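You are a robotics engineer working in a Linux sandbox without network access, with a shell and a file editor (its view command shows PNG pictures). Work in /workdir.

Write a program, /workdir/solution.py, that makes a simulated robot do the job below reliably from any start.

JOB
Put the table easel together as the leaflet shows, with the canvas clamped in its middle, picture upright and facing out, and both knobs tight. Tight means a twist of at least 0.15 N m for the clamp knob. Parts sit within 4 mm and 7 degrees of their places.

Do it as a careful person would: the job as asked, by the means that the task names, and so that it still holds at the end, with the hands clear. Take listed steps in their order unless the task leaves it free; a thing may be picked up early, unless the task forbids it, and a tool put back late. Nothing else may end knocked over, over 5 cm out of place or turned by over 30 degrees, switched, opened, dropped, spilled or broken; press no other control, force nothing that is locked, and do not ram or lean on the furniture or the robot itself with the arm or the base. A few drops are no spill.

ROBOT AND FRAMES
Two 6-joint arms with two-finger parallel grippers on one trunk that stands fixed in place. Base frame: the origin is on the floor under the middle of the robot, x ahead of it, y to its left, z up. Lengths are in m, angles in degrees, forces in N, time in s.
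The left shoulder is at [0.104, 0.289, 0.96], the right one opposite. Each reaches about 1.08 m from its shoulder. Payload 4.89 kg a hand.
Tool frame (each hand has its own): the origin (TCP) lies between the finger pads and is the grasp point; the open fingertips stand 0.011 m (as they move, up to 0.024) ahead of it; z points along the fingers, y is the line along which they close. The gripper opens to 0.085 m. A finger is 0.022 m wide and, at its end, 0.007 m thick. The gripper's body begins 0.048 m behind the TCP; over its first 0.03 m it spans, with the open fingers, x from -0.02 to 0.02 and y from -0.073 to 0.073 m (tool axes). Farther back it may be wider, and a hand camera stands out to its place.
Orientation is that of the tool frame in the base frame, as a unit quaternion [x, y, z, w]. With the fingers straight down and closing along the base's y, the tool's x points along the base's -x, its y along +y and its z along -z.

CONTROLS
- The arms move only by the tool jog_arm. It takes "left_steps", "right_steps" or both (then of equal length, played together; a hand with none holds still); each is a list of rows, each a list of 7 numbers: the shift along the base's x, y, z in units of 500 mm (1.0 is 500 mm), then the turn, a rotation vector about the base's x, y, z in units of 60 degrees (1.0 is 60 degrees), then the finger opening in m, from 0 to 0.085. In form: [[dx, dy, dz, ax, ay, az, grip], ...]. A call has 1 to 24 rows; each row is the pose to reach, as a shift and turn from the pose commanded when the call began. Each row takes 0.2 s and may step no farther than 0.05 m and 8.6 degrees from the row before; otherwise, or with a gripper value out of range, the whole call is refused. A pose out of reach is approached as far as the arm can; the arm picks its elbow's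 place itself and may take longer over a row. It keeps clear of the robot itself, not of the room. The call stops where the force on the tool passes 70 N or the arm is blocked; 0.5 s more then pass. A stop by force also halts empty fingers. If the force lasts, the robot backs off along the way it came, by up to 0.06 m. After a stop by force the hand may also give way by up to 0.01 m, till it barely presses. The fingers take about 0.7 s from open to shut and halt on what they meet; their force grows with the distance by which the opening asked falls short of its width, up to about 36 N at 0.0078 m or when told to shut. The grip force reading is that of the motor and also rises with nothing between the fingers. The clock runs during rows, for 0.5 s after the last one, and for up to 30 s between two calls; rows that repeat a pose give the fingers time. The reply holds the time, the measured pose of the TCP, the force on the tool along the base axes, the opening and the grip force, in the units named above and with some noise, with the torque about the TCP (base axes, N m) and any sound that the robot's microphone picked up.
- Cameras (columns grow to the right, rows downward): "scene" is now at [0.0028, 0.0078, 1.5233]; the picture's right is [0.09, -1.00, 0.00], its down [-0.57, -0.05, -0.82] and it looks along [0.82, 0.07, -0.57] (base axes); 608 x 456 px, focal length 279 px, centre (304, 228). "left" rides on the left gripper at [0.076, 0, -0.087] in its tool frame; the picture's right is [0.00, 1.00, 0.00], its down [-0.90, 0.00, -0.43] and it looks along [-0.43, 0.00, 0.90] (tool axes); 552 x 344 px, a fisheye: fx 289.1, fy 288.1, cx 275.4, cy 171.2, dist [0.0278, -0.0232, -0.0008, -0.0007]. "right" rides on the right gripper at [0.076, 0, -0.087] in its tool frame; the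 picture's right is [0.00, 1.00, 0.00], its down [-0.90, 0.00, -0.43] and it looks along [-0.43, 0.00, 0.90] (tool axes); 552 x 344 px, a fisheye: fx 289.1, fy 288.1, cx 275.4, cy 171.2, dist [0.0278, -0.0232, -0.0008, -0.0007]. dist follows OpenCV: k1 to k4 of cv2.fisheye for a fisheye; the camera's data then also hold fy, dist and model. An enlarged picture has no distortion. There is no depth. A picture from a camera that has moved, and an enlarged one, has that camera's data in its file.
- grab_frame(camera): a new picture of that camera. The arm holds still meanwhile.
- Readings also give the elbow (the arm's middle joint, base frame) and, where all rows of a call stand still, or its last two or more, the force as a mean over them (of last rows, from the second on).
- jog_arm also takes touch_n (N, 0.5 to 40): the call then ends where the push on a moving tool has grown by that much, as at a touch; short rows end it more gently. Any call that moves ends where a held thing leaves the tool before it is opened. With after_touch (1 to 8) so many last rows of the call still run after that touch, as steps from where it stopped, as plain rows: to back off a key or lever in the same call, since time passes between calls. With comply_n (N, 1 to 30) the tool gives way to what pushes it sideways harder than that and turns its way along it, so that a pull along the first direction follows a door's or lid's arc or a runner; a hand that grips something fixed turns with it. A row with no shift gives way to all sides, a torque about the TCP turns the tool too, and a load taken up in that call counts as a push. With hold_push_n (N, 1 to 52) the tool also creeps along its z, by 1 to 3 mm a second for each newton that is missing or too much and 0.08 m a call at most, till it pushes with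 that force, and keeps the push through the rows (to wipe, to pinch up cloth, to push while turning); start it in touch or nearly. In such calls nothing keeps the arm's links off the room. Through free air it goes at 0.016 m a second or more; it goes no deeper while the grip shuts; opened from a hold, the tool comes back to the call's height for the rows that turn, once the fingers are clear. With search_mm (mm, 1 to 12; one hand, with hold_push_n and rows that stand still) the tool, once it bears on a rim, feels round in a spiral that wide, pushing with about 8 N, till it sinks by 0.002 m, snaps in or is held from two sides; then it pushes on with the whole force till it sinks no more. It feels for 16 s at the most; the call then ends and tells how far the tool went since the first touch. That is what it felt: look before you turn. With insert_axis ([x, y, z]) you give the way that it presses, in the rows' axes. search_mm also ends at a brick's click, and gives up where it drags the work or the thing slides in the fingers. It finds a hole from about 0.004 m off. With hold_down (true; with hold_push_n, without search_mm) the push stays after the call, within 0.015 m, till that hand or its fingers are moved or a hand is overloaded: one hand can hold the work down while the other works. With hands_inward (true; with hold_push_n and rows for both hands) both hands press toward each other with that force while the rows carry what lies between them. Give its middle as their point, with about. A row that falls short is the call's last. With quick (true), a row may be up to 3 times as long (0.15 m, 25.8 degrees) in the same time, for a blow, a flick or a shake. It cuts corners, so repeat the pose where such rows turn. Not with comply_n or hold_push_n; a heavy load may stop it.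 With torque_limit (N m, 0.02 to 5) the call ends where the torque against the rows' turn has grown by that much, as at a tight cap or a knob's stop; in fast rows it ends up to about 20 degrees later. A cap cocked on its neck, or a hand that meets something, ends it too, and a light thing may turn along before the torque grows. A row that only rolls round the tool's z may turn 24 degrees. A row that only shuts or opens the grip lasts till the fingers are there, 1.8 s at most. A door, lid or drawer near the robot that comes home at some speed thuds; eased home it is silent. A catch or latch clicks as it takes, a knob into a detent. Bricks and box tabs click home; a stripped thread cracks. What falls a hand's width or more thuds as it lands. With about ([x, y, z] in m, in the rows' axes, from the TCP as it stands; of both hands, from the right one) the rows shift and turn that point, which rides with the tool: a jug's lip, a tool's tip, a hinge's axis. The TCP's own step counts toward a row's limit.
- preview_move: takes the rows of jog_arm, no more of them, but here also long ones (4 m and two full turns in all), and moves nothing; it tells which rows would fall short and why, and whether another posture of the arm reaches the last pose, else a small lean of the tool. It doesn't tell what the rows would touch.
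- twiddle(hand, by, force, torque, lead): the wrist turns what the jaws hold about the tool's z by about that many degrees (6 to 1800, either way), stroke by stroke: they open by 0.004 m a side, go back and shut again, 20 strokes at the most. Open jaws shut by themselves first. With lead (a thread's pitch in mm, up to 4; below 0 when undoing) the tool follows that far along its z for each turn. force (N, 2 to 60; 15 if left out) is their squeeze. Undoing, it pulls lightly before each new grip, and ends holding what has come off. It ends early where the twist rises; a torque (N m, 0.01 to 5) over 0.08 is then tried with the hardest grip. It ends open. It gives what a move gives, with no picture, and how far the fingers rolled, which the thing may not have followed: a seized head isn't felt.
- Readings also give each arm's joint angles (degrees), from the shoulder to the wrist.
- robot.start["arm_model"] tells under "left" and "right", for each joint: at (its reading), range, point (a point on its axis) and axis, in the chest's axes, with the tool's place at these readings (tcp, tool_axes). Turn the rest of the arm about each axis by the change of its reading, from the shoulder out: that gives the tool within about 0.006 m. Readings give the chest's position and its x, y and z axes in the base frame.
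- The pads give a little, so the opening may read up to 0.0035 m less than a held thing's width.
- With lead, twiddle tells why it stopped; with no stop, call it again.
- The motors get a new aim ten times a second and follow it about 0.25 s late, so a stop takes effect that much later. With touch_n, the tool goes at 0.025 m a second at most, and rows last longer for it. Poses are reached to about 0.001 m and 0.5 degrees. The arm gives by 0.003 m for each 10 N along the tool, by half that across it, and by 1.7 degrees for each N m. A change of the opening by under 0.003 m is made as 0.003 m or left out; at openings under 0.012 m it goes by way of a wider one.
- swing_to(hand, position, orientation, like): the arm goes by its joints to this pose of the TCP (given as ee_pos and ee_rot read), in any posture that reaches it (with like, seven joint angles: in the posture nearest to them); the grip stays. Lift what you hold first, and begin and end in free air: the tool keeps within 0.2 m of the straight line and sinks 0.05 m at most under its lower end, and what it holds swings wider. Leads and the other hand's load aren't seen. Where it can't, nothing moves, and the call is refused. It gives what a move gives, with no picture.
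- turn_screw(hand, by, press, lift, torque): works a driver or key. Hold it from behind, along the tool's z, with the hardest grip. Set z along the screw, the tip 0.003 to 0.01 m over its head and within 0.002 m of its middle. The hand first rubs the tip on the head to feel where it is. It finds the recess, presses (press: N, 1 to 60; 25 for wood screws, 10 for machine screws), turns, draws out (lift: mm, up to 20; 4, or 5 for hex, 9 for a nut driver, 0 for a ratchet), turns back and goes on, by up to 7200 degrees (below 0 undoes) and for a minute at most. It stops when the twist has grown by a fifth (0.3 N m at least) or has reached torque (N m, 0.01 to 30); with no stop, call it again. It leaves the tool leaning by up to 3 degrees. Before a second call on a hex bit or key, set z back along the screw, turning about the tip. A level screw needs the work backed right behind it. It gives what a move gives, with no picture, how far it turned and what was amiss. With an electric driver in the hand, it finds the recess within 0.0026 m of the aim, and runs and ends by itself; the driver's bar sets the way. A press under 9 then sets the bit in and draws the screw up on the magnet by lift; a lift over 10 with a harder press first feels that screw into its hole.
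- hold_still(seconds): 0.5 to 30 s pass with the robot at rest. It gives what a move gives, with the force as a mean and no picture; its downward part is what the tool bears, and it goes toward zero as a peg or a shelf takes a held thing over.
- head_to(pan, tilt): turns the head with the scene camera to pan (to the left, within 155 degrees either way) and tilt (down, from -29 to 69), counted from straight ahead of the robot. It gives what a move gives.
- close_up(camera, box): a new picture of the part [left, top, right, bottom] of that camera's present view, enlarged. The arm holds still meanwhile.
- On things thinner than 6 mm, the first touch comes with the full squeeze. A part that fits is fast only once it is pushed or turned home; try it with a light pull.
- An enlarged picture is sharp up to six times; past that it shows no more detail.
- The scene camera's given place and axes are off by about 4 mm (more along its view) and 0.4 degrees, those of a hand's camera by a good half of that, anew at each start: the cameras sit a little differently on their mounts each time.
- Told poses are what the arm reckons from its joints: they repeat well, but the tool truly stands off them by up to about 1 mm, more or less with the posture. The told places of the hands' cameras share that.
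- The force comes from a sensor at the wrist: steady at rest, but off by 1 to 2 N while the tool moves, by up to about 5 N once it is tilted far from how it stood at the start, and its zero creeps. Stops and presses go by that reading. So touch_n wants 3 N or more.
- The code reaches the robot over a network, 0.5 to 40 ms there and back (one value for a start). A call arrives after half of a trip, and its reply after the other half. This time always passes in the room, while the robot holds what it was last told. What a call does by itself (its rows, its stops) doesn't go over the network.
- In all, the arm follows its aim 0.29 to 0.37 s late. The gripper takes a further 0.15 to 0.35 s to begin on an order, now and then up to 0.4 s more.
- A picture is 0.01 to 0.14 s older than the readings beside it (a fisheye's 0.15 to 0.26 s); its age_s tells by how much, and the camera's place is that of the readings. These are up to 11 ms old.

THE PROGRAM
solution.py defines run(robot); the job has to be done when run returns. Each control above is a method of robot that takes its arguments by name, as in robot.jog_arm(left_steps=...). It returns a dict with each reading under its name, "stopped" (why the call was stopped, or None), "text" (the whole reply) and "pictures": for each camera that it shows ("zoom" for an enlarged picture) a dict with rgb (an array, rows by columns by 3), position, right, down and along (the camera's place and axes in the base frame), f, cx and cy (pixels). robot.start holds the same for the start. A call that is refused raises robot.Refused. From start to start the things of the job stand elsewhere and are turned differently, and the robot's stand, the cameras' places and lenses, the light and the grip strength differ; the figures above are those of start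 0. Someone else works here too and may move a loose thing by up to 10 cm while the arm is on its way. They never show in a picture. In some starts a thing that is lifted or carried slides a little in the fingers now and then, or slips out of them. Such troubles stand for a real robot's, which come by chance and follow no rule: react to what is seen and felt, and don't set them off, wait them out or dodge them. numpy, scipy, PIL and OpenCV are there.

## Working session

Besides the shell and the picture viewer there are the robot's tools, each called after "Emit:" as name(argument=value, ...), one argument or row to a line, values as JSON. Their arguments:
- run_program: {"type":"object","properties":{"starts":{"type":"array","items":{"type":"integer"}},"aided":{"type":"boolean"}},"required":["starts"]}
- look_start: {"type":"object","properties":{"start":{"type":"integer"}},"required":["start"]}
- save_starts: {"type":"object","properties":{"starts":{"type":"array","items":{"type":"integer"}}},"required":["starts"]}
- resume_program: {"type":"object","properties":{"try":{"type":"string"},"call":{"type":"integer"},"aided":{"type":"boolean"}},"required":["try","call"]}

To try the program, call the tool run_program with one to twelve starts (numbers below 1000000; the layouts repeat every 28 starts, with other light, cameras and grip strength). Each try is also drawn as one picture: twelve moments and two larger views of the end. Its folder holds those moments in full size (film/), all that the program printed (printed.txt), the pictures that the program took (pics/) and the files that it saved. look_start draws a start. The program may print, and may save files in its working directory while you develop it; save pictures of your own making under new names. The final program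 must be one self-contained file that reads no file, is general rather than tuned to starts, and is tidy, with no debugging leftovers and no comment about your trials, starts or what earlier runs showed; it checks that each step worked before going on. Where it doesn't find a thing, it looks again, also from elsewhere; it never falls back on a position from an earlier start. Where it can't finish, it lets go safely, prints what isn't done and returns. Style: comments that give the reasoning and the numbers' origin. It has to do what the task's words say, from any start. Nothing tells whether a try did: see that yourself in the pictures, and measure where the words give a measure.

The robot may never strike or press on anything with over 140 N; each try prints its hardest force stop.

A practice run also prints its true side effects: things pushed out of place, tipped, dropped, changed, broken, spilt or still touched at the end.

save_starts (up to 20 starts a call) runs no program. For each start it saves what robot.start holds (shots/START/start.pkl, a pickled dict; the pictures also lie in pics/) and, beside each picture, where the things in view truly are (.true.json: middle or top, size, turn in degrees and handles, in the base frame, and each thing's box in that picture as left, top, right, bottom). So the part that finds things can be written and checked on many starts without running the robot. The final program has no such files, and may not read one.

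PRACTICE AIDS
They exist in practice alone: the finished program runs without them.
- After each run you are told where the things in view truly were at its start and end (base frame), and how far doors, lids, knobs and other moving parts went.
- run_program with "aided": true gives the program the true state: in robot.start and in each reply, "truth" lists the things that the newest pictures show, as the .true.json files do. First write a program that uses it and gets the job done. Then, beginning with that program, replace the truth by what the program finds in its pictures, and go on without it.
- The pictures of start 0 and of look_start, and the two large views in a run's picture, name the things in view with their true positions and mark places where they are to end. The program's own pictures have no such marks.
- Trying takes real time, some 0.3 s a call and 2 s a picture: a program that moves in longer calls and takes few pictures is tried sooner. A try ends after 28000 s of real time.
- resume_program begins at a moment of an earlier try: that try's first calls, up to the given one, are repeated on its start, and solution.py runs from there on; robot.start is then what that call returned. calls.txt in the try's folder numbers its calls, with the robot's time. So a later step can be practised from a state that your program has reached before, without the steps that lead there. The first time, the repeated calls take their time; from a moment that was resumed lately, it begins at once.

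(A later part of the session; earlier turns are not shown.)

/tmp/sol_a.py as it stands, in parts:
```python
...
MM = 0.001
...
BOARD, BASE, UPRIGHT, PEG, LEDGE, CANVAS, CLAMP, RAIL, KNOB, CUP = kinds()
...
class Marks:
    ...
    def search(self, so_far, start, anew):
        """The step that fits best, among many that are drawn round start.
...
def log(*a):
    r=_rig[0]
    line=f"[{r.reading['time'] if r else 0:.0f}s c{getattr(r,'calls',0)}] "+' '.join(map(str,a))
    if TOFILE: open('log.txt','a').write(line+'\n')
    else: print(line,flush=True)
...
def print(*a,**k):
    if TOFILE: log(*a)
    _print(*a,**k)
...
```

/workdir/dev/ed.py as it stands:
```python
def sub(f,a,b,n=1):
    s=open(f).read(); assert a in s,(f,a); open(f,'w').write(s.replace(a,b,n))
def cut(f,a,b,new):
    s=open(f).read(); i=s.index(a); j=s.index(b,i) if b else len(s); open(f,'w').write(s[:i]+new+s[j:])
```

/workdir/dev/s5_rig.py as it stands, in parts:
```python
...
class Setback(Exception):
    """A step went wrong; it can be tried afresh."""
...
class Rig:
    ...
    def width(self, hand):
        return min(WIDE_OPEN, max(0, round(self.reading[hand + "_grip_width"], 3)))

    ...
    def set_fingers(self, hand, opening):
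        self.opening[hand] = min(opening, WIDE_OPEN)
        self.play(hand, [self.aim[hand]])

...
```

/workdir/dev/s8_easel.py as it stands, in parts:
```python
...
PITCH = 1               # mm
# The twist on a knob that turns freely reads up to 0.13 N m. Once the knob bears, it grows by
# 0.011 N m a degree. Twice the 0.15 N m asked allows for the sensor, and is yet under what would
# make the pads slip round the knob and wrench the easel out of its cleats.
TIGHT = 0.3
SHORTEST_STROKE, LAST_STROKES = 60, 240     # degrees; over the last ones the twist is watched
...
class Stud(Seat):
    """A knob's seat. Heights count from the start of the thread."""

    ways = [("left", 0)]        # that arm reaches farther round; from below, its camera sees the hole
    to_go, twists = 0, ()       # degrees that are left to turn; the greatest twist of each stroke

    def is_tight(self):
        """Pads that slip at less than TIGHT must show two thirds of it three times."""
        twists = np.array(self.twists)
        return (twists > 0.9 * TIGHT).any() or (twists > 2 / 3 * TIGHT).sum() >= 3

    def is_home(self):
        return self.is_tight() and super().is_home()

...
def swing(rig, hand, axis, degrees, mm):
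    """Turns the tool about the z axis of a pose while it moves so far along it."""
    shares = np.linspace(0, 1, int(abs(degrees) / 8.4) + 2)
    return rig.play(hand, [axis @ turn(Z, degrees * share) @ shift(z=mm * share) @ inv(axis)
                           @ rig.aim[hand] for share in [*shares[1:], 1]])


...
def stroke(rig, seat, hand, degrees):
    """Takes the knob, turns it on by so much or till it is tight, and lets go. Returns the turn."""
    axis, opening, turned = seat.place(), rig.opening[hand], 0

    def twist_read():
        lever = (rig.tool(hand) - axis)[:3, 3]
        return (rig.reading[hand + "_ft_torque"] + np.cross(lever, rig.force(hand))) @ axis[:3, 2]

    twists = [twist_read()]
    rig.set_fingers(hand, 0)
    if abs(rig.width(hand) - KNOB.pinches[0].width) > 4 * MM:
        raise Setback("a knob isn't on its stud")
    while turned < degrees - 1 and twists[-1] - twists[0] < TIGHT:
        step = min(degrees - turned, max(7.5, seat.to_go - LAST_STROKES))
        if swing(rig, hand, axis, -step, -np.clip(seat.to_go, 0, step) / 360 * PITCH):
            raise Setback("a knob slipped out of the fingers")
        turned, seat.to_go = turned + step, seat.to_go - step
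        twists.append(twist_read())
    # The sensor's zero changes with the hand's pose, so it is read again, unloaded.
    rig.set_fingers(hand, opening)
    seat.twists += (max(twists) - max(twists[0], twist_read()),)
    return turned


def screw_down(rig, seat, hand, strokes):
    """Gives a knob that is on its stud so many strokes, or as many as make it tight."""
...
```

```bash
cd /workdir/dev; cat s5_rig.py
```

```text
# ---------------------------------------------------------------------------
# The robot: moving clear of everything, and taking pictures
# ---------------------------------------------------------------------------

class Setback(Exception):
    """A step went wrong; it can be tried afresh."""


class Short(Setback):
    """An arm didn't get where it was to go, and has met nothing."""


def in_order(costs, most):
    """Indices of the lowest finite costs."""
    return [i for i in np.argsort(costs)[:most] if np.isfinite(costs[i])]


class Rig:
    """The robot and what it knows of the things around it."""

    def __init__(self, robot):
        self.robot, self.reading = robot, robot.start
        self.lenses = robot.start["pictures"]
        self.aim = {hand: self.tool(hand) for hand in SIDE}
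        self.opening = {hand: WIDE_OPEN for hand in SIDE}
        self.mount = {hand: inv(self.tool(hand)) @ camera_pose(self.lenses[hand]) for hand in SIDE}
        self.head = camera_pose(self.lenses["scene"])
        self.correction = {camera: np.eye(4) for camera in self.lenses}
        self.board, self.room, self.things = Thing(BOARD), Thing(ROOM), []
        self.easel = []                     # the base and what has been fitted to it
        self.whim = 0                       # grows with each setback, so that other grasps get a turn
        self.searching = True               # while so, a part may lie anywhere on the table

    # -- readings --

    def tool(self, hand):
        axes = Rotation.from_quat(self.reading[hand + "_ee_rot"]).as_matrix()
        return pose(self.reading[hand + "_ee_pos"], axes)

    def joints(self, hand):
        return np.delete(self.reading[hand + "_joint angles"], 2)   # the third doesn't move

    def width(self, hand):
        return min(WIDE_OPEN, max(0, round(self.reading[hand + "_grip_width"], 3)))

    def force(self, hand):
        return np.array(self.reading[hand + "_force"])

    def held(self, hand):
        return next((thing for thing in self.things if thing.hand == hand), None)

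    def seen(self):
        """All things whose place is known."""
        self.room.place = self.board.place
        return [thing for thing in [self.board, self.room, *self.things] if thing.place is not None]

    # -- what is in the way --

    def solids(self, but=()):
        return Solids([(UNKNOWN, self.board.place)] * self.searching
                      + [(thing.kind.shape, thing.place) for thing in self.seen()
                         if not thing.hand and thing not in but])

    def body(self, hand, q=None, opening=None, load=True):
        """Balls round an arm with its hand and load, as it stands or at the joint angles q."""
        tool, links = arm_at(hand, self.joints(hand) if q is None else q)
        tool = self.tool(hand) if q is None else tool
        balls = [links, placed_balls(tool, hand_balls(opening or self.width(hand)))]
        thing = self.held(hand)
        if thing and load:
            balls.append(placed_balls(tool @ inv(thing.grasp.tool), thing.kind.balls))
        return np.vstack(balls)

    def room_for(self, hand):
        """A function that tells how much room the arm has at given joint angles."""
        solids, other = self.solids(), self.body(OTHER[hand])

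        def room(q):
            balls = self.body(hand, q)
            return min(solids.clearance(balls), ball_clearance(balls, other))
        return room

    # -- moving --

    def play(self, hand, poses, **options):
        """Sends tool poses as rows. Returns why the robot stopped, if it did."""
        for first in range(0, len(poses), 24):
            start, rows = self.aim[hand], poses[first:first + 24]
            steps = [[*((T - start)[:3, 3] / 0.5).tolist(), *(rotation_between(start, T) / 60).tolist(),
                      float(self.opening[hand])] for T in rows]
            self.aim[hand] = rows[-1]
            self.note(hand, self.robot.jog_arm(**{hand + "_steps": steps}, **options))
            if self.reading["stopped"]:
                break
        return self.reading["stopped"]

    def note(self, hand, reading):
        self.reading = reading
        if hand and reading["stopped"]:
            self.aim[hand] = self.tool(hand)
        for thing in self.things:
            if thing.hand:
                thing.place = self.tool(thing.hand) @ inv(thing.grasp.tool)
                # The pads give by up to 3.5 mm; fingers that close farther are empty.
                if self.width(thing.hand) < max(2 * MM, thing.grasp.pinch.width - 9 * MM):
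                    thing.hand = None
                    raise Setback(f"the {thing.kind.name} slipped out of the fingers")

    def line(self, hand, goal, pace=20, rest=2, **options):
        """Moves straight from the last aim, by so many mm a row, then rests for some rows."""
        distance, degrees = gap(self.aim[hand], goal)
        count = max(1, int(np.ceil(max(distance / (pace * MM), degrees / min(7, max(1, pace / 2))))))
        poses = [between(self.aim[hand], goal, (k + 1) / count) for k in range(count)]
        return self.play(hand, poses + [goal] * rest, **options)

    def glide(self, hand, goal, pace=20, **options):
        """A straight move that ends in free air, where the reading is the best aim to go on from."""
        stopped = self.line(hand, goal, pace, **options)
        self.aim[hand] = self.tool(hand)
        return stopped

    def rest(self, seconds):
        self.note(None, self.robot.hold_still(seconds=seconds))

    def set_fingers(self, hand, opening):
        self.opening[hand] = min(opening, WIDE_OPEN)
        self.play(hand, [self.aim[hand]])

    def ready_fingers(self, hand, opening):
        """Sets empty fingers for their next task, away from whatever stands between or beside them."""
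        swept = [hand_balls(round(width, 3)) for width in np.linspace(self.width(hand), opening, 5)]
        if self.solids().clearance(placed_balls(self.tool(hand), np.vstack(swept))) < 4 * MM:
            self.park(hand)
        self.set_fingers(hand, opening)

    def travel(self, hand, goal):
        """Goes to a pose along a way on which arm and load keep clear of everything."""
        start, end = self.joints(hand), solve_arm(hand, goal)
        if np.isnan(end).any():
            raise Short(f"the {hand} arm can't reach a pose")
        ways = (self.plan(hand, start, end, slack) for slack in ((0, 0.04, 1) if self.held(hand) else (1,)))
        way = next(filter(None, ways), None)
        if way is None:
            raise Short(f"no free way for the {hand} arm")
        pace = 30 if self.held(hand) else 42
        for a, b in zip(way, way[1:]):
            fine = [arm_at(hand, q)[0] for q in np.linspace(a, b, 9)]
            distance, degrees = np.max([gap(A, B) for A, B in zip(fine, fine[1:])], axis=0) * 8
            count = int(max(distance / (pace * MM), degrees / 7, np.abs(b - a).max() / 8)) + 1
            poses = [arm_at(hand, q)[0] for q in np.linspace(a, b, count + 1)[1:]]
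            if b is end:
                poses[-1:] = [goal] * 3
            if self.play(hand, poses):
                raise Setback(f"the {hand} arm was stopped on its way")
        self.aim[hand] = self.tool(hand)
        if gap(self.tool(hand), goal)[0] > 5 * MM:
            raise Short(f"the {hand} arm fell short")

    def fence(self, hand, ends, slack):
        """A function that tells, at given joint angles, how far the load is within the space
        that it is to keep to, and which shift would bring it there.

        That space lies low over the table, and the farther from its front edge the higher it
        is, so that a part that slips stays on the table. It takes in both ends of the way.
        """
        part = self.held(hand)
        middle = apply(inv(part.grasp.tool), part.kind.middle) if part else np.zeros(3)
        slanted = np.array([[1, 0, -0.25], Y, Z]) @ self.board.place[:3, :3].T

        def spot(q):
            return slanted @ (apply(arm_at(hand, q)[0], middle) - self.board.place[:3, 3])
        spots = np.array([spot(q) for q in ends])
        low = np.minimum(spots.min(0) - 0.01, (-0.1, -0.33, -1)) - slack
        high = np.maximum(spots.max(0) + (0.01, 0.01, 0.045), (1, 0.33, 0.13)) + slack

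        def within(q):
            at = spot(q)
            inward = np.clip(at, low + 0.01, high - 0.01) - at
            return np.minimum(at - low, high - at).min(), np.linalg.solve(slanted, inward)
        return within

    def plan(self, hand, start, end, slack):
        """Joint angles to pass through: straight if that is free, else by random stations; or None."""
        room, within = self.room_for(hand), self.fence(hand, (start, end), slack)
        sweep = np.array([1, 1, 0.65, 0.35, 0.3, 0.2]) * np.radians(1)  # m a degree, at the most
        tight = [(q, min(room(q), 20 * MM) - 2 * MM) for q in (start, end)]

        def free(a, b):
            # 20 mm of room is wanted, since the arm cuts corners; near an end, what that end has.
            length, gone = np.abs(b - a) @ sweep + 1e-9, 0
            while gone < length:
                q = a + (b - a) * gone / length
                wanted = min(20 * MM, *(has + 0.08 * np.abs(q - at) @ sweep for at, has in tight))
                spare = min(room(q) - wanted, within(q)[0])
                if spare < 0:
                    return False
                gone += spare + 8 * MM
            return True

        def tightened(way):
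            """Draws each station toward the line between its neighbours, as far as is free."""
            for k, share in itertools.product(range(1, len(way) - 1), (0.9, 0.6, 0.4, 0.3, 0.2)):
                before, station, after = way[k - 1:k + 2]
                line = np.linspace(before, after, 11)
                nearest = line[(np.abs(line - station) @ sweep).argmin()]
                station = station + share * (nearest - station)
                if free(before, station) and free(station, after):
                    way[k] = station
            return way

        def stations():
            """First those that lead straight out of either end, then more and more remote ones."""
            for far, q in itertools.product((0.04, 0.08, 0.14), (start, end)):
                tool = arm_at(hand, q)[0]
                for way in (-tool[:3, 2], Z, -X, unit(Z - tool[:3, 2] - X)):
                    yield solve_arm(hand, moved(tool, way * far))
            for spread in np.linspace(5, 80, 700):
                off = RANDOM.normal(size=6) * spread * (0.6, 0.7, 1, 1.3, 1, 1.3)
                share = np.clip(RANDOM.uniform(-0.3, 1.3), 0, 1)
                yield np.clip(start + (end - start) * share + off, JOINT_LOW, JOINT_HIGH)

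        if free(start, end):
            return [start, end]
        trees = [[start]], [[end]]
        for station in stations():
            if not np.isnan(station).any():
                station = solve_arm(hand, moved(arm_at(hand, station)[0], within(station)[1]))
            if np.isnan(station).any() or room(station) < 21 * MM:
                continue
            joined = []
            for tree in trees:
                near = sorted(tree, key=lambda way: np.abs(way[-1] - station) @ sweep + 0.1 * len(way))
                joined.append(next((way for way in near[:3] if free(way[-1], station)), None))
                if joined[-1]:
                    tree.append(joined[-1] + [station])
            if all(joined):
                return tightened(joined[0] + [station] + joined[1][::-1])
        return None

    def park(self, hand):
        """Fingers down, beside the robot and out of the head camera's view of the board."""
        goal = frame((0.47, SIDE[hand] * 0.5, 1.08), -Z, Y)
        if gap(self.tool(hand), goal)[0] > 5 * MM:
            self.travel(hand, goal)

    # -- looking --

    def camera_place(self, camera):
        return self.head if camera == "scene" else self.tool(camera) @ self.mount[camera]

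    def snap(self, camera, points):
        """An enlarged picture of the part of the camera's view that holds these points."""
        lens = self.lenses[camera]
        local = apply(inv(self.camera_place(camera)), points)
        aside = np.hypot(local[:, 0], local[:, 1]) + 1e-9
        off_axis = np.minimum(np.arctan2(aside, local[:, 2]), 1.0)
        radius = off_axis if lens.get("model") == "fisheye" else np.tan(off_axis)
        pixels = local[:, :2] * (lens["f"] * radius / aside)[:, None] + (lens["cx"], lens["cy"])
        size = np.array(lens["rgb"].shape[1::-1])
        half = np.maximum(np.ptp(pixels, axis=0) / 2 + 4, size / 12)    # six times at the most
        middle = np.clip((pixels.min(0) + pixels.max(0)) / 2, size / 12, size - size / 12)
        box = np.r_[np.maximum(middle - half, 0), np.minimum(middle + half, size)]
        reply = self.robot.close_up(camera=camera, box=[int(edge) for edge in box])
        balls = np.vstack([self.body(hand, load=False) for hand in SIDE])
        balls[:, 3] += 2 * MM
        return View(camera, reply["pictures"]["zoom"], self.correction[camera], balls)

    def watch(self, hand, points, direction, distances=(0.18, 0.22, 0.27, 0.33), roll=None, avoid=None):
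        """Puts a hand's camera where it sees the points, looking about along direction."""
        count, middle = 4000, np.mean(points, axis=0)
        along = unit(unit(direction) + RANDOM.normal(size=(count, 3))
                     * RANDOM.uniform(0, 0.6, (count, 1)))
        right = unit(np.cross(along, RANDOM.normal(size=(count, 3))))
        distance = RANDOM.choice(distances, count)
        cameras = np.tile(np.eye(4), (count, 1, 1))
        cameras[:, :3] = np.stack([right, np.cross(along, right), along,
                                   middle - along * distance[:, None]], -1)
        # The points are to show 8 degrees over the picture's middle, clear of the fingers.
        tools = cameras @ turn(X, -8) @ inv(self.mount[hand])
        q = solve_arm(hand, tools)
        costs = (strain(q) + 12 * (1 - along @ unit(direction)) + 3 * distance
                 + np.abs(np.nan_to_num(q) - self.joints(hand)).sum(1) / 600)
        if roll is not None:
            costs += 2 * (1 - right @ unit(roll))
        room, other = self.room_for(hand), self.body(OTHER[hand], load=False)
        choices = []
        for i in in_order(costs, count):
            if room(q[i]) > 20 * MM and (avoid is None
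                                         or ball_clearance(self.body(hand, q[i]), avoid) > 20 * MM):
                shown = in_sight(cameras[i, :3, 3], points, self.seen(), other).mean()
                choices.append((costs[i] - 6 * shown, i))
                if len(choices) == 25:
                    break
        for _, i in sorted(choices)[:3]:
            with contextlib.suppress(Short):
                return self.travel(hand, tools[i])
        raise Short(f"no place for the {hand} camera")

    def look_over(self, hand, spot, reach, direction, roll=None):
        """A hand's picture of what lies within so many mm of a spot on the table."""
        self.watch(hand, cube(spot + 0.01 * Z, 5), direction, np.array((0.18, 0.21)) + reach * MM, roll)
        return self.snap(hand, cube(spot, (reach, reach, 25)))


def cube(middle, mm):
    """The corners of a box that reaches so far each way from middle."""
    return middle + np.array(list(itertools.product((-1, 1), repeat=3))) * mm * MM
```

```bash
cd /workdir/runs; cat > /tmp/st.py <<'E'
import re,glob,numpy as np
free=[]
for f in sorted(glob.glob('034_*/log.txt')):
    out=[]
    for l in open(f):
        if 'DONE' in l and 'knob' in l: out.append('|\n      ')
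        m=re.search(r'stroke (\d+) to_go (-?\d+) tw (\S+) \[(.*?)\] un (\S+)',l)
        if not m: continue
        s=[float(x) for x in m[4].split(',') if x.strip()]
        if not s: continue
        d=s[-1]-float(m[5]); g=int(m[2])
        if g>200: free.append(d)
        else: out.append(f"[{g}: {float(m[3]):.2f} / {d:.2f} n{len(s)}]")
    print(f[:12],' '.join(out))
free=np.array(free); print(len(free),np.percentile(free,[0,1,10,50,90,99,100]))
E
python3 /tmp/st.py
```

```text
034_start101 [125: 0.04 / 0.00 n15] [15: 0.00 / 0.01 n15] [-38: 0.30 / 0.34 n7] |
       [78: 0.04 / 0.04 n19] [0: 0.05 / 0.01 n11] [-52: 0.37 / 0.36 n7] |
      
034_start102 [125: 0.05 / 0.04 n12] [35: 0.06 / 0.02 n12] [-25: 0.18 / 0.15 n8] [-62: 0.36 / 0.42 n5] |
       [150: 0.05 / 0.01 n13] [35: 0.17 / 0.07 n16] [-25: 0.00 / 0.00 n8] [-85: 0.39 / 0.42 n8] |
      
034_start103 [105: 0.12 / 0.04 n14] [5: 0.01 / 0.04 n14] [-55: 0.27 / 0.33 n8] [-78: 0.36 / 0.41 n3] |
       [155: 0.04 / 0.02 n13] [25: 0.13 / -0.01 n18] [-35: 0.05 / 0.20 n8] [-42: 0.30 / 0.32 n1] |
      
034_start104 [105: 0.03 / 0.06 n14] [5: 0.01 / 0.09 n14] [-55: 0.00 / 0.14 n8] [-115: 0.18 / 0.63 n8] [-130: 0.47 / 0.58 n2] |
       [155: 0.00 / 0.05 n13] [25: 0.07 / 0.05 n18] [-35: 0.04 / 0.36 n8] [-95: 0.29 / 0.60 n8] |
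      
034_start106 [200: 0.02 / 0.02 n6] [148: 0.01 / 0.00 n7] [102: 0.00 / 0.00 n6] [58: 0.02 / 0.02 n6] [28: -0.01 / -0.01 n4] [5: -0.00 / 0.00 n3] [-10: 0.11 / 0.11 n2] [-32: 0.10 / 0.10 n3] [-48: 0.31 / 0.31 n2] |
       [180: 0.01 / 0.01 n8] [120: 0.07 / 0.07 n8] [60: -0.04 / -0.04 n8] [30: 0.06 / 0.06 n4] [0: 0.04 / 0.04 n4] [-30: 0.12 / 0.12 n4] [-45: 0.14 / 0.14 n2] [-60: 0.25 / 0.25 n2] [-82: 0.33 / 0.33 n3] |
      
034_start107 [125: 0.01 / 0.01 n15] [15: 0.09 / 0.06 n15] [-38: 0.23 / 0.23 n7] [-52: 0.32 / 0.36 n2] |
       [180: 0.02 / 0.02 n9] [30: 0.04 / 0.04 n20] [-30: 0.13 / 0.13 n8] [-75: 0.53 / 0.53 n6] |
      
034_start86/ [158: 0.01 / 0.01 n9] [82: 0.03 / 0.03 n10] [30: 0.18 / 0.18 n7] [15: 0.27 / 0.27 n2] |
       [165: 0.06 / 0.06 n5] [128: 0.00 / 0.01 n5] [98: 0.05 / 0.05 n4] [68: 0.03 / 0.03 n4] [22: 0.05 / 0.05 n6] [-38: 0.07 / 0.07 n8] [-68: 0.08 / 0.08 n4] [-82: 0.19 / 0.19 n2] [-90: 0.26 / 0.26 n1] [-105: 0.33 / 0.33 n2] |
      
034_start92/ [105: 0.06 / 0.07 n14] [5: 0.06 / 0.05 n14] [-55: 0.30 / 0.34 n8] |
       [80: -0.01 / -0.01 n18] [0: 0.18 / 0.08 n11] [-60: 0.19 / 0.18 n8] [-90: 0.36 / 0.36 n4] |
      
255 [-0.13   -0.1038 -0.04    0.02    0.08    0.1392  0.17  ]
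```

```bash
cd /workdir/dev; cat > /tmp/e.py <<'E'
from ed import *
f='s8_easel.py'
sub(f,'''# The twist on a knob that turns freely reads up to 0.13 N m. Once the knob bears, it grows by
# 0.011 N m a degree. Twice the 0.15 N m asked allows for the sensor, and is yet under what would
# make the pads slip round the knob and wrench the easel out of its cleats.
''','''# The sensor tells a twist to about 0.05 N m. Once a knob bears, its twist grows by 0.011 N m a
# degree. Twice the 0.15 N m asked allows for the sensor, and is yet well under the 0.6 N m at
# which the pads slip round the knob and may wrench the easel out of its cleats.
''')
sub(f,'''    to_go, twists = 0, ()       # degrees that are left to turn; the greatest twist of each stroke
''','''    to_go, twists = 0, ()       # degrees that are left to turn; the twist at each stroke's end
    drift = 0                   # how fast the sensor's zero sinks as the hand swings, N m a degree
''')
sub(f,'''return (twists > 0.9 * TIGHT).any() or''','''return (twists > TIGHT).any() or''')
cut(f,'''    twists = [twist_read()]
''','''    return turned


def screw_down''','''    zero = loaded = twist_read()
    rig.set_fingers(hand, 0)
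    if abs(rig.width(hand) - KNOB.pinches[0].width) > 4 * MM:
        raise Setback("a knob isn't on its stud")
    while turned < degrees - 1 and loaded - zero + seat.drift * turned < 1.1 * TIGHT:
        step = min(degrees - turned, max(7.5, seat.to_go - LAST_STROKES))
        if swing(rig, hand, axis, -step, -np.clip(seat.to_go, 0, step) / 360 * PITCH):
            raise Setback("a knob slipped out of the fingers")
        turned, seat.to_go, loaded = turned + step, seat.to_go - step, twist_read()
    # The sensor's zero changes with the hand's pose, so it is read again at this one, unloaded.
    rig.set_fingers(hand, opening)
    seat.twists += (loaded - twist_read(),)
    seat.drift = max(0, zero - twist_read()) / max(turned, SHORTEST_STROKE)
''')
E
PYTHONPATH=. python3 /tmp/e.py; grep -n "def stroke" -A 26 s8_easel.py; cat build.py
```

```text
379:def stroke(rig, seat, hand, degrees):
380-    """Takes the knob, turns it on by so much or till it is tight, and lets go. Returns the turn."""
381-    axis, opening, turned = seat.place(), rig.opening[hand], 0
382-
383-    def twist_read():
384-        lever = (rig.tool(hand) - axis)[:3, 3]
385-        return (rig.reading[hand + "_ft_torque"] + np.cross(lever, rig.force(hand))) @ axis[:3, 2]
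386-
387-    zero = loaded = twist_read()
388-    rig.set_fingers(hand, 0)
389-    if abs(rig.width(hand) - KNOB.pinches[0].width) > 4 * MM:
390-        raise Setback("a knob isn't on its stud")
391-    while turned < degrees - 1 and loaded - zero + seat.drift * turned < 1.1 * TIGHT:
392-        step = min(degrees - turned, max(7.5, seat.to_go - LAST_STROKES))
393-        if swing(rig, hand, axis, -step, -np.clip(seat.to_go, 0, step) / 360 * PITCH):
394-            raise Setback("a knob slipped out of the fingers")
395-        turned, seat.to_go, loaded = turned + step, seat.to_go - step, twist_read()
396-    # The sensor's zero changes with the hand's pose, so it is read again at this one, unloaded.
397-    rig.set_fingers(hand, opening)
398-    seat.twists += (loaded - twist_read(),)
399-    seat.drift = max(0, zero - twist_read()) / max(turned, SHORTEST_STROKE)
400-    return turned
401-
402-
403-def screw_down(rig, seat, hand, strokes):
404-    """Gives a knob that is on its stud so many strokes, or as many as make it tight."""
405-    knob, axis, yaw = seat.part, seat.place(), 0
import sys,glob
parts=sorted(glob.glob('/workdir/dev/s[0-9]*_*.py'))+['/workdir/dev/'+f for f in sys.argv[1:]]
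open('/workdir/solution.py','w').write(''.join(open(p).read() for p in parts))
```

```bash
cd /workdir/dev; cat s0_head.py s1_shape.py s2_parts.py
```

```text
"""Puts the table easel together, in the order of its leaflet."""
import contextlib
import functools
import itertools

import cv2
import numpy as np
from scipy.spatial.distance import cdist
from scipy.spatial.transform import Rotation

MM = 0.001
X, Y, Z = np.eye(3)
RANDOM = np.random.default_rng(0)


# ---------------------------------------------------------------------------
# Poses (4 x 4 matrices, lengths in m, angles in degrees)
# ---------------------------------------------------------------------------

def unit(v):
    v = np.asarray(v, float)
    return v / np.linalg.norm(v, axis=-1, keepdims=True)


def pose(place=(0, 0, 0), axes=np.eye(3)):
    T = np.eye(4)
    T[:3, :3], T[:3, 3] = axes, place
    return T


def shift(x=0.0, y=0.0, z=0.0):
    """A shift given in mm."""
    return pose(np.array([x, y, z]) * MM)


def turn(axis, degrees):
    return pose(axes=Rotation.from_rotvec(unit(axis) * degrees, degrees=True).as_matrix())


def frame(place, z, y):
    """The pose with this z axis whose y axis is nearest to y."""
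    z = unit(z)
    y = unit(y - z * np.dot(y, z))
    return pose(place, np.column_stack([np.cross(y, z), y, z]))


def inv(T):
    return pose(-T[:3, :3].T @ T[:3, 3], T[:3, :3].T)


def apply(T, points):
    return np.asarray(points) @ T[:3, :3].T + T[:3, 3]


def moved(T, by):
    """T shifted along the axes that it is given in."""
    return pose(T[:3, 3] + by, T[:3, :3])


def twist(step):
    """A small motion: a shift and a rotation vector (radians)."""
    return pose(step[:3], Rotation.from_rotvec(step[3:]).as_matrix())


def rotation_between(A, B):
    """The rotation vector (degrees) that takes A's axes to B's."""
    return Rotation.from_matrix(B[:3, :3] @ A[:3, :3].T).as_rotvec(degrees=True)


def gap(A, B):
    """Distance (m) and angle (degrees) between two poses."""
    return np.linalg.norm(A[:3, 3] - B[:3, 3]), np.linalg.norm(rotation_between(A, B))


def between(A, B, share):
    spin = Rotation.from_rotvec(rotation_between(A, B) * share, degrees=True).as_matrix()
    return pose(A[:3, 3] + share * (B[:3, 3] - A[:3, 3]), spin @ A[:3, :3])


def angle(a, b):
    return np.degrees(np.arccos(np.clip(unit(a) @ unit(b), -1, 1)))


# ---------------------------------------------------------------------------
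# Shapes: solids (for collisions and for what hides what) and edges (to be seen)
# ---------------------------------------------------------------------------

class Shape:
    """A rigid thing made of boxes and cylinders. Its builders take mm."""

    def __init__(self):
        self.boxes, self.cylinders = [], []     # (pose, half sizes); cylinders run along z
        self.points, self.tangents = np.zeros((0, 3)), np.zeros((0, 3))

    def _edge(self, points, tangents, at):
        self.points = np.vstack([self.points, apply(at, points * MM)])
        self.tangents = np.vstack([self.tangents, tangents @ at[:3, :3].T])

    def line(self, a, b, at=np.eye(4)):
        """Edge points 1 mm apart; the last millimetre at a corner is left out."""
        a, b = np.array(a, float), np.array(b, float)
        length = np.linalg.norm(b - a)
        share = np.linspace(1, length - 1, max(2, round(length) - 1))[:, None] / length
        self._edge(a + share * (b - a), np.tile(unit(b - a), (len(share), 1)), at)
        return self

    def rect(self, xs, ys, z, at=np.eye(4)):
        for x in xs:
            self.line((x, ys[0], z), (x, ys[1], z), at)
        for y in ys:
            self.line((xs[0], y, z), (xs[1], y, z), at)
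        return self

    def ring(self, radius, z, at=np.eye(4)):
        a = np.linspace(0, 2 * np.pi, max(40, round(6 * radius)), endpoint=False)
        self._edge(np.column_stack([radius * np.cos(a), radius * np.sin(a), 0 * a + z]),
                   np.column_stack([-np.sin(a), np.cos(a), 0 * a]), at)
        return self

    def outline(self, xs, ys, zs, at=np.eye(4)):
        """The twelve edges of a box."""
        for z in zs:
            self.rect(xs, ys, z, at)
        for x, y in itertools.product(xs, ys):
            self.line((x, y, zs[0]), (x, y, zs[1]), at)
        return self

    def box(self, xs, ys, zs, at=np.eye(4), edges=True):
        span = np.array([xs, ys, zs], float)
        self.boxes.append((at @ shift(*span.mean(1)), np.ptp(span, axis=1) / 2 * MM))
        return self.outline(xs, ys, zs, at) if edges else self

    def cylinder(self, radius, zs, rims=(0, 1)):
        half = np.array([radius, radius, (zs[1] - zs[0]) / 2]) * MM
        self.cylinders.append((shift(z=np.mean(zs)), half))
        for end in rims:
            self.ring(radius, zs[end])
        return self

    def edges(self, eye):
        """Edge points and tangents, with the cylinders' outlines as seen from eye."""
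        points, tangents = [self.points], [self.tangents]
        for at, (radius, _, half) in self.cylinders:
            bearing = np.arctan2(eye[1], eye[0])
            spread = np.arccos(min(1, radius / max(np.hypot(eye[0], eye[1]), 1e-6)))
            z = at[2, 3] + np.arange(-half + MM, half - 0.5 * MM, 0.7 * MM)
            for a in (bearing - spread, bearing + spread):
                points.append(np.column_stack([0 * z + radius * np.cos(a),
                                               0 * z + radius * np.sin(a), z]))
                tangents.append(np.tile(Z, (len(z), 1)))
        return np.vstack(points), np.vstack(tangents)

    def entry(self, starts, ends):
        """At what share of the way from start to end each ray meets the shape; 1 if it doesn't."""
        share = np.ones(len(ends))
        for round_, solids in ((False, self.boxes), (True, self.cylinders)):
            for at, half in solids:
                half = half - 0.3 * MM          # so that a solid's own near edges stay in sight
                start = apply(inv(at), starts)
                way = apply(inv(at), ends) - start + 1e-12
                low, high = (-half - start) / way, (half - start) / way
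                enter, leave = np.minimum(low, high).max(1), np.maximum(low, high).min(1)
                if round_:
                    a, b = (way[:, :2] ** 2).sum(1), (way[:, :2] * start[..., :2]).sum(1)
                    root = b * b - a * ((start[..., :2] ** 2).sum(-1) - half[0] ** 2)
                    root = np.sqrt(np.maximum(root, 0))
                    enter = np.maximum(enter, (-b - root) / a)
                    leave = np.minimum(leave, (-b + root) / a)
                share = np.where((enter < leave) & (leave > 0), np.minimum(share, enter), share)
        return share

    def balls(self):
        """Balls (x, y, z, radius) that fill the shape, to stand for it while it is carried."""
        balls = []
        for at, half in self.boxes + self.cylinders:
            radius = min(half.min(), 20 * MM)
            steps = [np.linspace(radius - h, h - radius, int((h - radius) / (5 * MM) + 1.9))
                     for h in half]
            centres = apply(at, list(itertools.product(*steps)))
            balls.append(np.column_stack([centres, np.full(len(centres), radius)]))
        return np.vstack(balls)

    def corners(self):
        signs = np.array(list(itertools.product((-1, 1), repeat=3)))
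        return np.vstack([apply(at, signs * half) for at, half in self.boxes + self.cylinders])


class Solids:
    """Placed shapes, stacked so that many balls can be tested against them at once."""

    def __init__(self, placed):
        solids = [(T @ at, half, round_) for shape, T in placed
                  for round_, group in ((False, shape.boxes), (True, shape.cylinders))
                  for at, half in group]
        self.into = np.array([inv(at)[:3] for at, _, _ in solids])
        self.half = np.array([half for _, half, _ in solids])
        self.round = np.array([round_ for _, _, round_ in solids])

    def distances(self, balls):
        """For each ball the distance to the nearest solid; negative where they overlap."""
        local = np.abs(self.into[:, :, :3] @ balls[:, :3].T + self.into[:, :, 3:])
        local[self.round, 0] = np.hypot(local[self.round, 0], local[self.round, 1])
        local[self.round, 1] = 0
        out = local - self.half[:, :, None]
        distance = np.sqrt((np.maximum(out, 0) ** 2).sum(1)) + np.minimum(out.max(1), 0)
        return distance.min(0) - balls[:, 3]

    def clearance(self, balls):
        return self.distances(balls).min()


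def placed_balls(T, balls):
    return np.column_stack([apply(T, balls[:, :3]), balls[:, 3]])


def ball_clearance(a, b):
    return (cdist(a[:, :3], b[:, :3]) - a[:, 3:] - b[:, 3]).min()


def balls_hide(balls, eye, points):
    """Which of the points the balls hide from eye. A camera's own housing hides nothing."""
    centres = balls[:, :3] - eye
    length = np.linalg.norm(points - eye, axis=1)[:, None]
    along = (points - eye) / length @ centres.T
    across = (centres ** 2).sum(1) - along ** 2
    return ((across < balls[:, 3] ** 2) & (along > 15 * MM) & (along < length)).any(1)


# ---------------------------------------------------------------------------
# The kit and its table. All sizes are in mm, measured by triangulation in
# enlarged pictures. Each part is drawn as it sits in the easel: x to the back,
# y to the left, z up along the uprights.
# ---------------------------------------------------------------------------

BOARD_HEIGHT = 0.742                        # the parts board's top over the floor, m
TABLE = -12                                 # the table's top, from the board's top
SPAN = 55                                   # from the easel's middle to each upright
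BLOCK = shift(51.6, 0, 65.3) @ turn(Y, 10)  # top of the base's leaning block, between its sockets
CUP_RECESS = shift(-22.2, 0, 21)            # middle of the recess's rim in the base
SOCKET_DEPTH, RECESS_DEPTH = 40, 9
UPRIGHT_LENGTH, STUD_END, PEG_HOLE = 274.2, 300, 78
PEG_HEAD, PEG_PIN = 18, 22
BAR = 16                                    # thickness of the ledge and the clamp without the lip
CANVAS_HEIGHT, RAIL_THICKNESS, KNOB_HEIGHT, CUP_HEIGHT = 130, 12, 16, 42
ALONG_HOLE = turn(Y, -90)                   # turns a z axis to point out of an upright's front


class Pinch:
    """Two opposite faces that the pads can take.

    at: their middle, with y from one face to the other; size: their extent along at's x and z.
    """

    def __init__(self, width, at, size):
        self.width, self.at, self.size = width * MM, at, np.array(size) * MM
        xs, zs = (np.arange(1 - extent / 2, extent / 2, 2) for extent in size)
        self.face = np.array(list(itertools.product(xs, (0,), zs))) * MM    # points midway between them


def box_pinch(axis, xs, ys, zs):
    span = np.array([xs, ys, zs], float)
    at = shift(*span.mean(1)) @ (turn(Z, 90), np.eye(4), turn(X, 90))[axis]
    size = np.abs(at[:3, :3].T @ np.ptp(span, axis=1))
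    return Pinch(size[1], at, size[[0, 2]])


def round_pinches(radius, zs, by_ends):
    """A cylinder is taken across any diameter, on a strip 4 mm wide, or by its two ends."""
    middle, length = shift(z=np.mean(zs)), zs[1] - zs[0]
    pinches = [Pinch(2 * radius, middle @ turn(Z, a), (4, length)) for a in range(0, 180, 15)]
    if by_ends:
        pinches.append(Pinch(by_ends, shift(z=zs[1] - by_ends / 2) @ turn(X, 90), (radius, radius)))
    return pinches


class Kind:
    """A sort of part: its shape, where it can be taken, and the turns that leave it the same."""

    def __init__(self, name, shape, pinches=(), turns=(0,)):
        self.name, self.shape, self.pinches = name, shape, pinches
        self.twins = [turn(Z, a) for a in turns]
        self.round = len(turns) > 2
        self.corners = shape.corners()
        self.middle = (self.corners.min(0) + self.corners.max(0)) / 2
        self.size = np.ptp(self.corners, axis=0)
        self.solids = Solids([(shape, np.eye(4))])

    def balls(self):
        return self.shape.balls()


def bar_with_lip(name, half_length, plain, lipped, lip):
    """The ledge and the clamp: a bar with two slots and a lip along its front.

    plain, lipped and lip are the heights of its two faces and of the lip's edge.
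    """
    front, inner, back, ys = -32.5, -25.7, 16.1, (-half_length, half_length)
    shape = Shape().box((front, back), ys, (0, BAR), edges=False)
    shape.box((front, inner), ys, sorted((plain, lip)), edges=False)
    profile = [(front, plain), (back, plain), (back, lipped), (inner, lipped), (inner, lip),
               (front, lip)]
    for (x, z), (next_x, next_z) in zip(profile, profile[1:] + profile[:1]):
        shape.line((x, ys[0], z), (x, ys[1], z))
        for y in ys:
            shape.line((x, y, z), (next_x, y, next_z))
    for y, z in itertools.product((-SPAN, SPAN), (0, BAR)):
        shape.rect((-7.9, 7.9), (y - 11.9, y + 11.9), z)
    return Kind(name, shape, [box_pinch(0, (front, back), ys, (0, BAR)),
                              box_pinch(2, (front, inner), ys, sorted((plain, lip))),
                              box_pinch(2, (inner + 3, back), ys, (0, BAR))])


def kinds():
    any_turn = range(0, 360, 15)

    board = Shape().box((-160, 160), (-410, 410), (TABLE, 0))
    board.box((-135, -105), (-75, 75), (0, 28))                     # holder of the pegs
    board.box((9.3, 24.7), (-320, -220), (0, 7))                    # batten for the clamp
    for xs in ((88.5, 100.2), (119.8, 131.5)):                      # rack of the canvas
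        board.box(xs, (-330, -230), (0, 22))
    for x in (-75, 75):                                             # battens under the uprights
        board.box((x - 6, x + 6), (125, 225), (0, 8))
    for xs in ((-63.5, -54), (126.5, 136)):                         # cleats round the base
        board.box(xs, (-20, 20), (0, 8))
    for ys in ((-106.7, -97.2), (97.2, 106.7)):
        board.box((16, 56), ys, (0, 8))

    base = Shape().box((-52.1, 124.7), (-94.9, 94.9), (1, 21))
    base.box((-18, 18), (-84.9, 84.9), (-50, 0), BLOCK).ring(20.5, 0, CUP_RECESS)
    for y in (-SPAN, SPAN):
        base.rect((-7.15, 7.15), (y - 11.2, y + 11.2), 0, BLOCK)

    wood = (-7, 7), (-11, 11), (0, UPRIGHT_LENGTH)
    upright = Shape().outline(*wood).cylinder(2.8, (UPRIGHT_LENGTH, STUD_END - 1), rims=())
    upright.ring(1.85, STUD_END)
    # The peg's hole is chamfered; the solid is thinner there so as not to hide the inner rim.
    for half, zs in ((7, (0, PEG_HOLE - 6)), (6, (PEG_HOLE - 6, PEG_HOLE + 6)),
                     (7, (PEG_HOLE + 6, UPRIGHT_LENGTH))):
        upright.box((-half, half), wood[1], zs, edges=False)
    for side, (radius, depth) in itertools.product((-1, 1), ((4.5, 7), (3.7, 6.2))):
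        upright.ring(radius, side * depth, shift(z=PEG_HOLE) @ ALONG_HOLE)

    peg = Shape().cylinder(7, (0, PEG_HEAD)).cylinder(3.5, (0.8 - PEG_PIN, 0), rims=())
    peg.ring(2.9, -PEG_PIN)                                         # the pin's tip is chamfered

    bar = (-11, 11), (-75, 75), (0, RAIL_THICKNESS)
    rail = Shape().box(*bar)
    for y, z in itertools.product((-SPAN, SPAN), (0, RAIL_THICKNESS)):
        rail.ring(3.75, z, shift(y=y))

    sheet = (-8, 8), (-80, 80), (0, CANVAS_HEIGHT)
    knob = Shape().cylinder(13.75, (5, KNOB_HEIGHT)).cylinder(8, (0, 5))     # twelve-sided in truth
    knob.ring(3.2, KNOB_HEIGHT).ring(3.2, 0)
    return (Kind("board", board), Kind("base", base),
            Kind("upright", upright, [box_pinch(axis, *wood) for axis in (1, 0)], (0, 180)),
            Kind("peg", peg, round_pinches(7, (0, PEG_HEAD), None)
                 + round_pinches(3.5, (1 - PEG_PIN, 0), None), any_turn),
            bar_with_lip("ledge", 100, 0, BAR, 23),
            Kind("canvas", Shape().box(*sheet), [box_pinch(0, *sheet)]),
            bar_with_lip("clamp", 78, BAR, 0, -7),
            Kind("top rail", rail, [box_pinch(axis, *bar) for axis in (0, 2)], (0, 180)),
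            Kind("knob", knob, round_pinches(13.75, (5, KNOB_HEIGHT), KNOB_HEIGHT), any_turn),
            Kind("cup", Shape().cylinder(20, (0, CUP_HEIGHT)).ring(18.7, CUP_HEIGHT),
                 round_pinches(20, (0, CUP_HEIGHT), CUP_HEIGHT), any_turn))


BOARD, BASE, UPRIGHT, PEG, LEDGE, CANVAS, CLAMP, RAIL, KNOB, CUP = kinds()

# Where the board's holders present the parts, from the middle of its top. These
# are first guesses: each part is looked at before it is taken.
PRESENTED = [(BASE, shift()),
             (UPRIGHT, shift(-150, 145, 15) @ turn(Y, 90)),
             (UPRIGHT, shift(-150, 205, 15) @ turn(Y, 90)),
             (PEG, shift(-120, -50, 28)), (PEG, shift(-120, 50, 28)),
             (LEDGE, shift(-30, 284.3) @ turn(Z, 90)),
             (CANVAS, shift(110, -280)),
             (RAIL, shift(-30, 365) @ turn(Z, 90))]

# Where loose parts may lie, and how high they reach while it isn't known where.
AREA = (-186, 330), (-520, 450)
UNKNOWN = Shape().box(*AREA, (0, 45), edges=False)


def surroundings():
    """What else stands about the board and is to be kept clear of."""
    shape = Shape()
    box = functools.partial(shape.box, edges=False)
    box((-187, 385), (-1300, 450), (-80, TABLE))                    # table
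    box((380, 600), (-1300, 1300), (-80, 1200))                     # wall
    box((-900, 385), (480, 1300), (-80, 60))                        # side table, laden
    for ys in ((5, 440), (-1260, -820)):                            # leaning leaflets
        box((0, 15), ys, (0, 310), shift(166, 0, TABLE) @ turn(Y, 27))
    box((-162, 162), (-1300, -433), (TABLE, 1))                     # the other kit's board
    box((-42, -18), (-500, -472), (0, 46))                          # ... and its parts
    box((48, 92), (-510, -442), (0, 72))
    box((-135, 95), (-1300, -534), (0, 102))
    return Kind("room", shape)


ROOM = surroundings()
```

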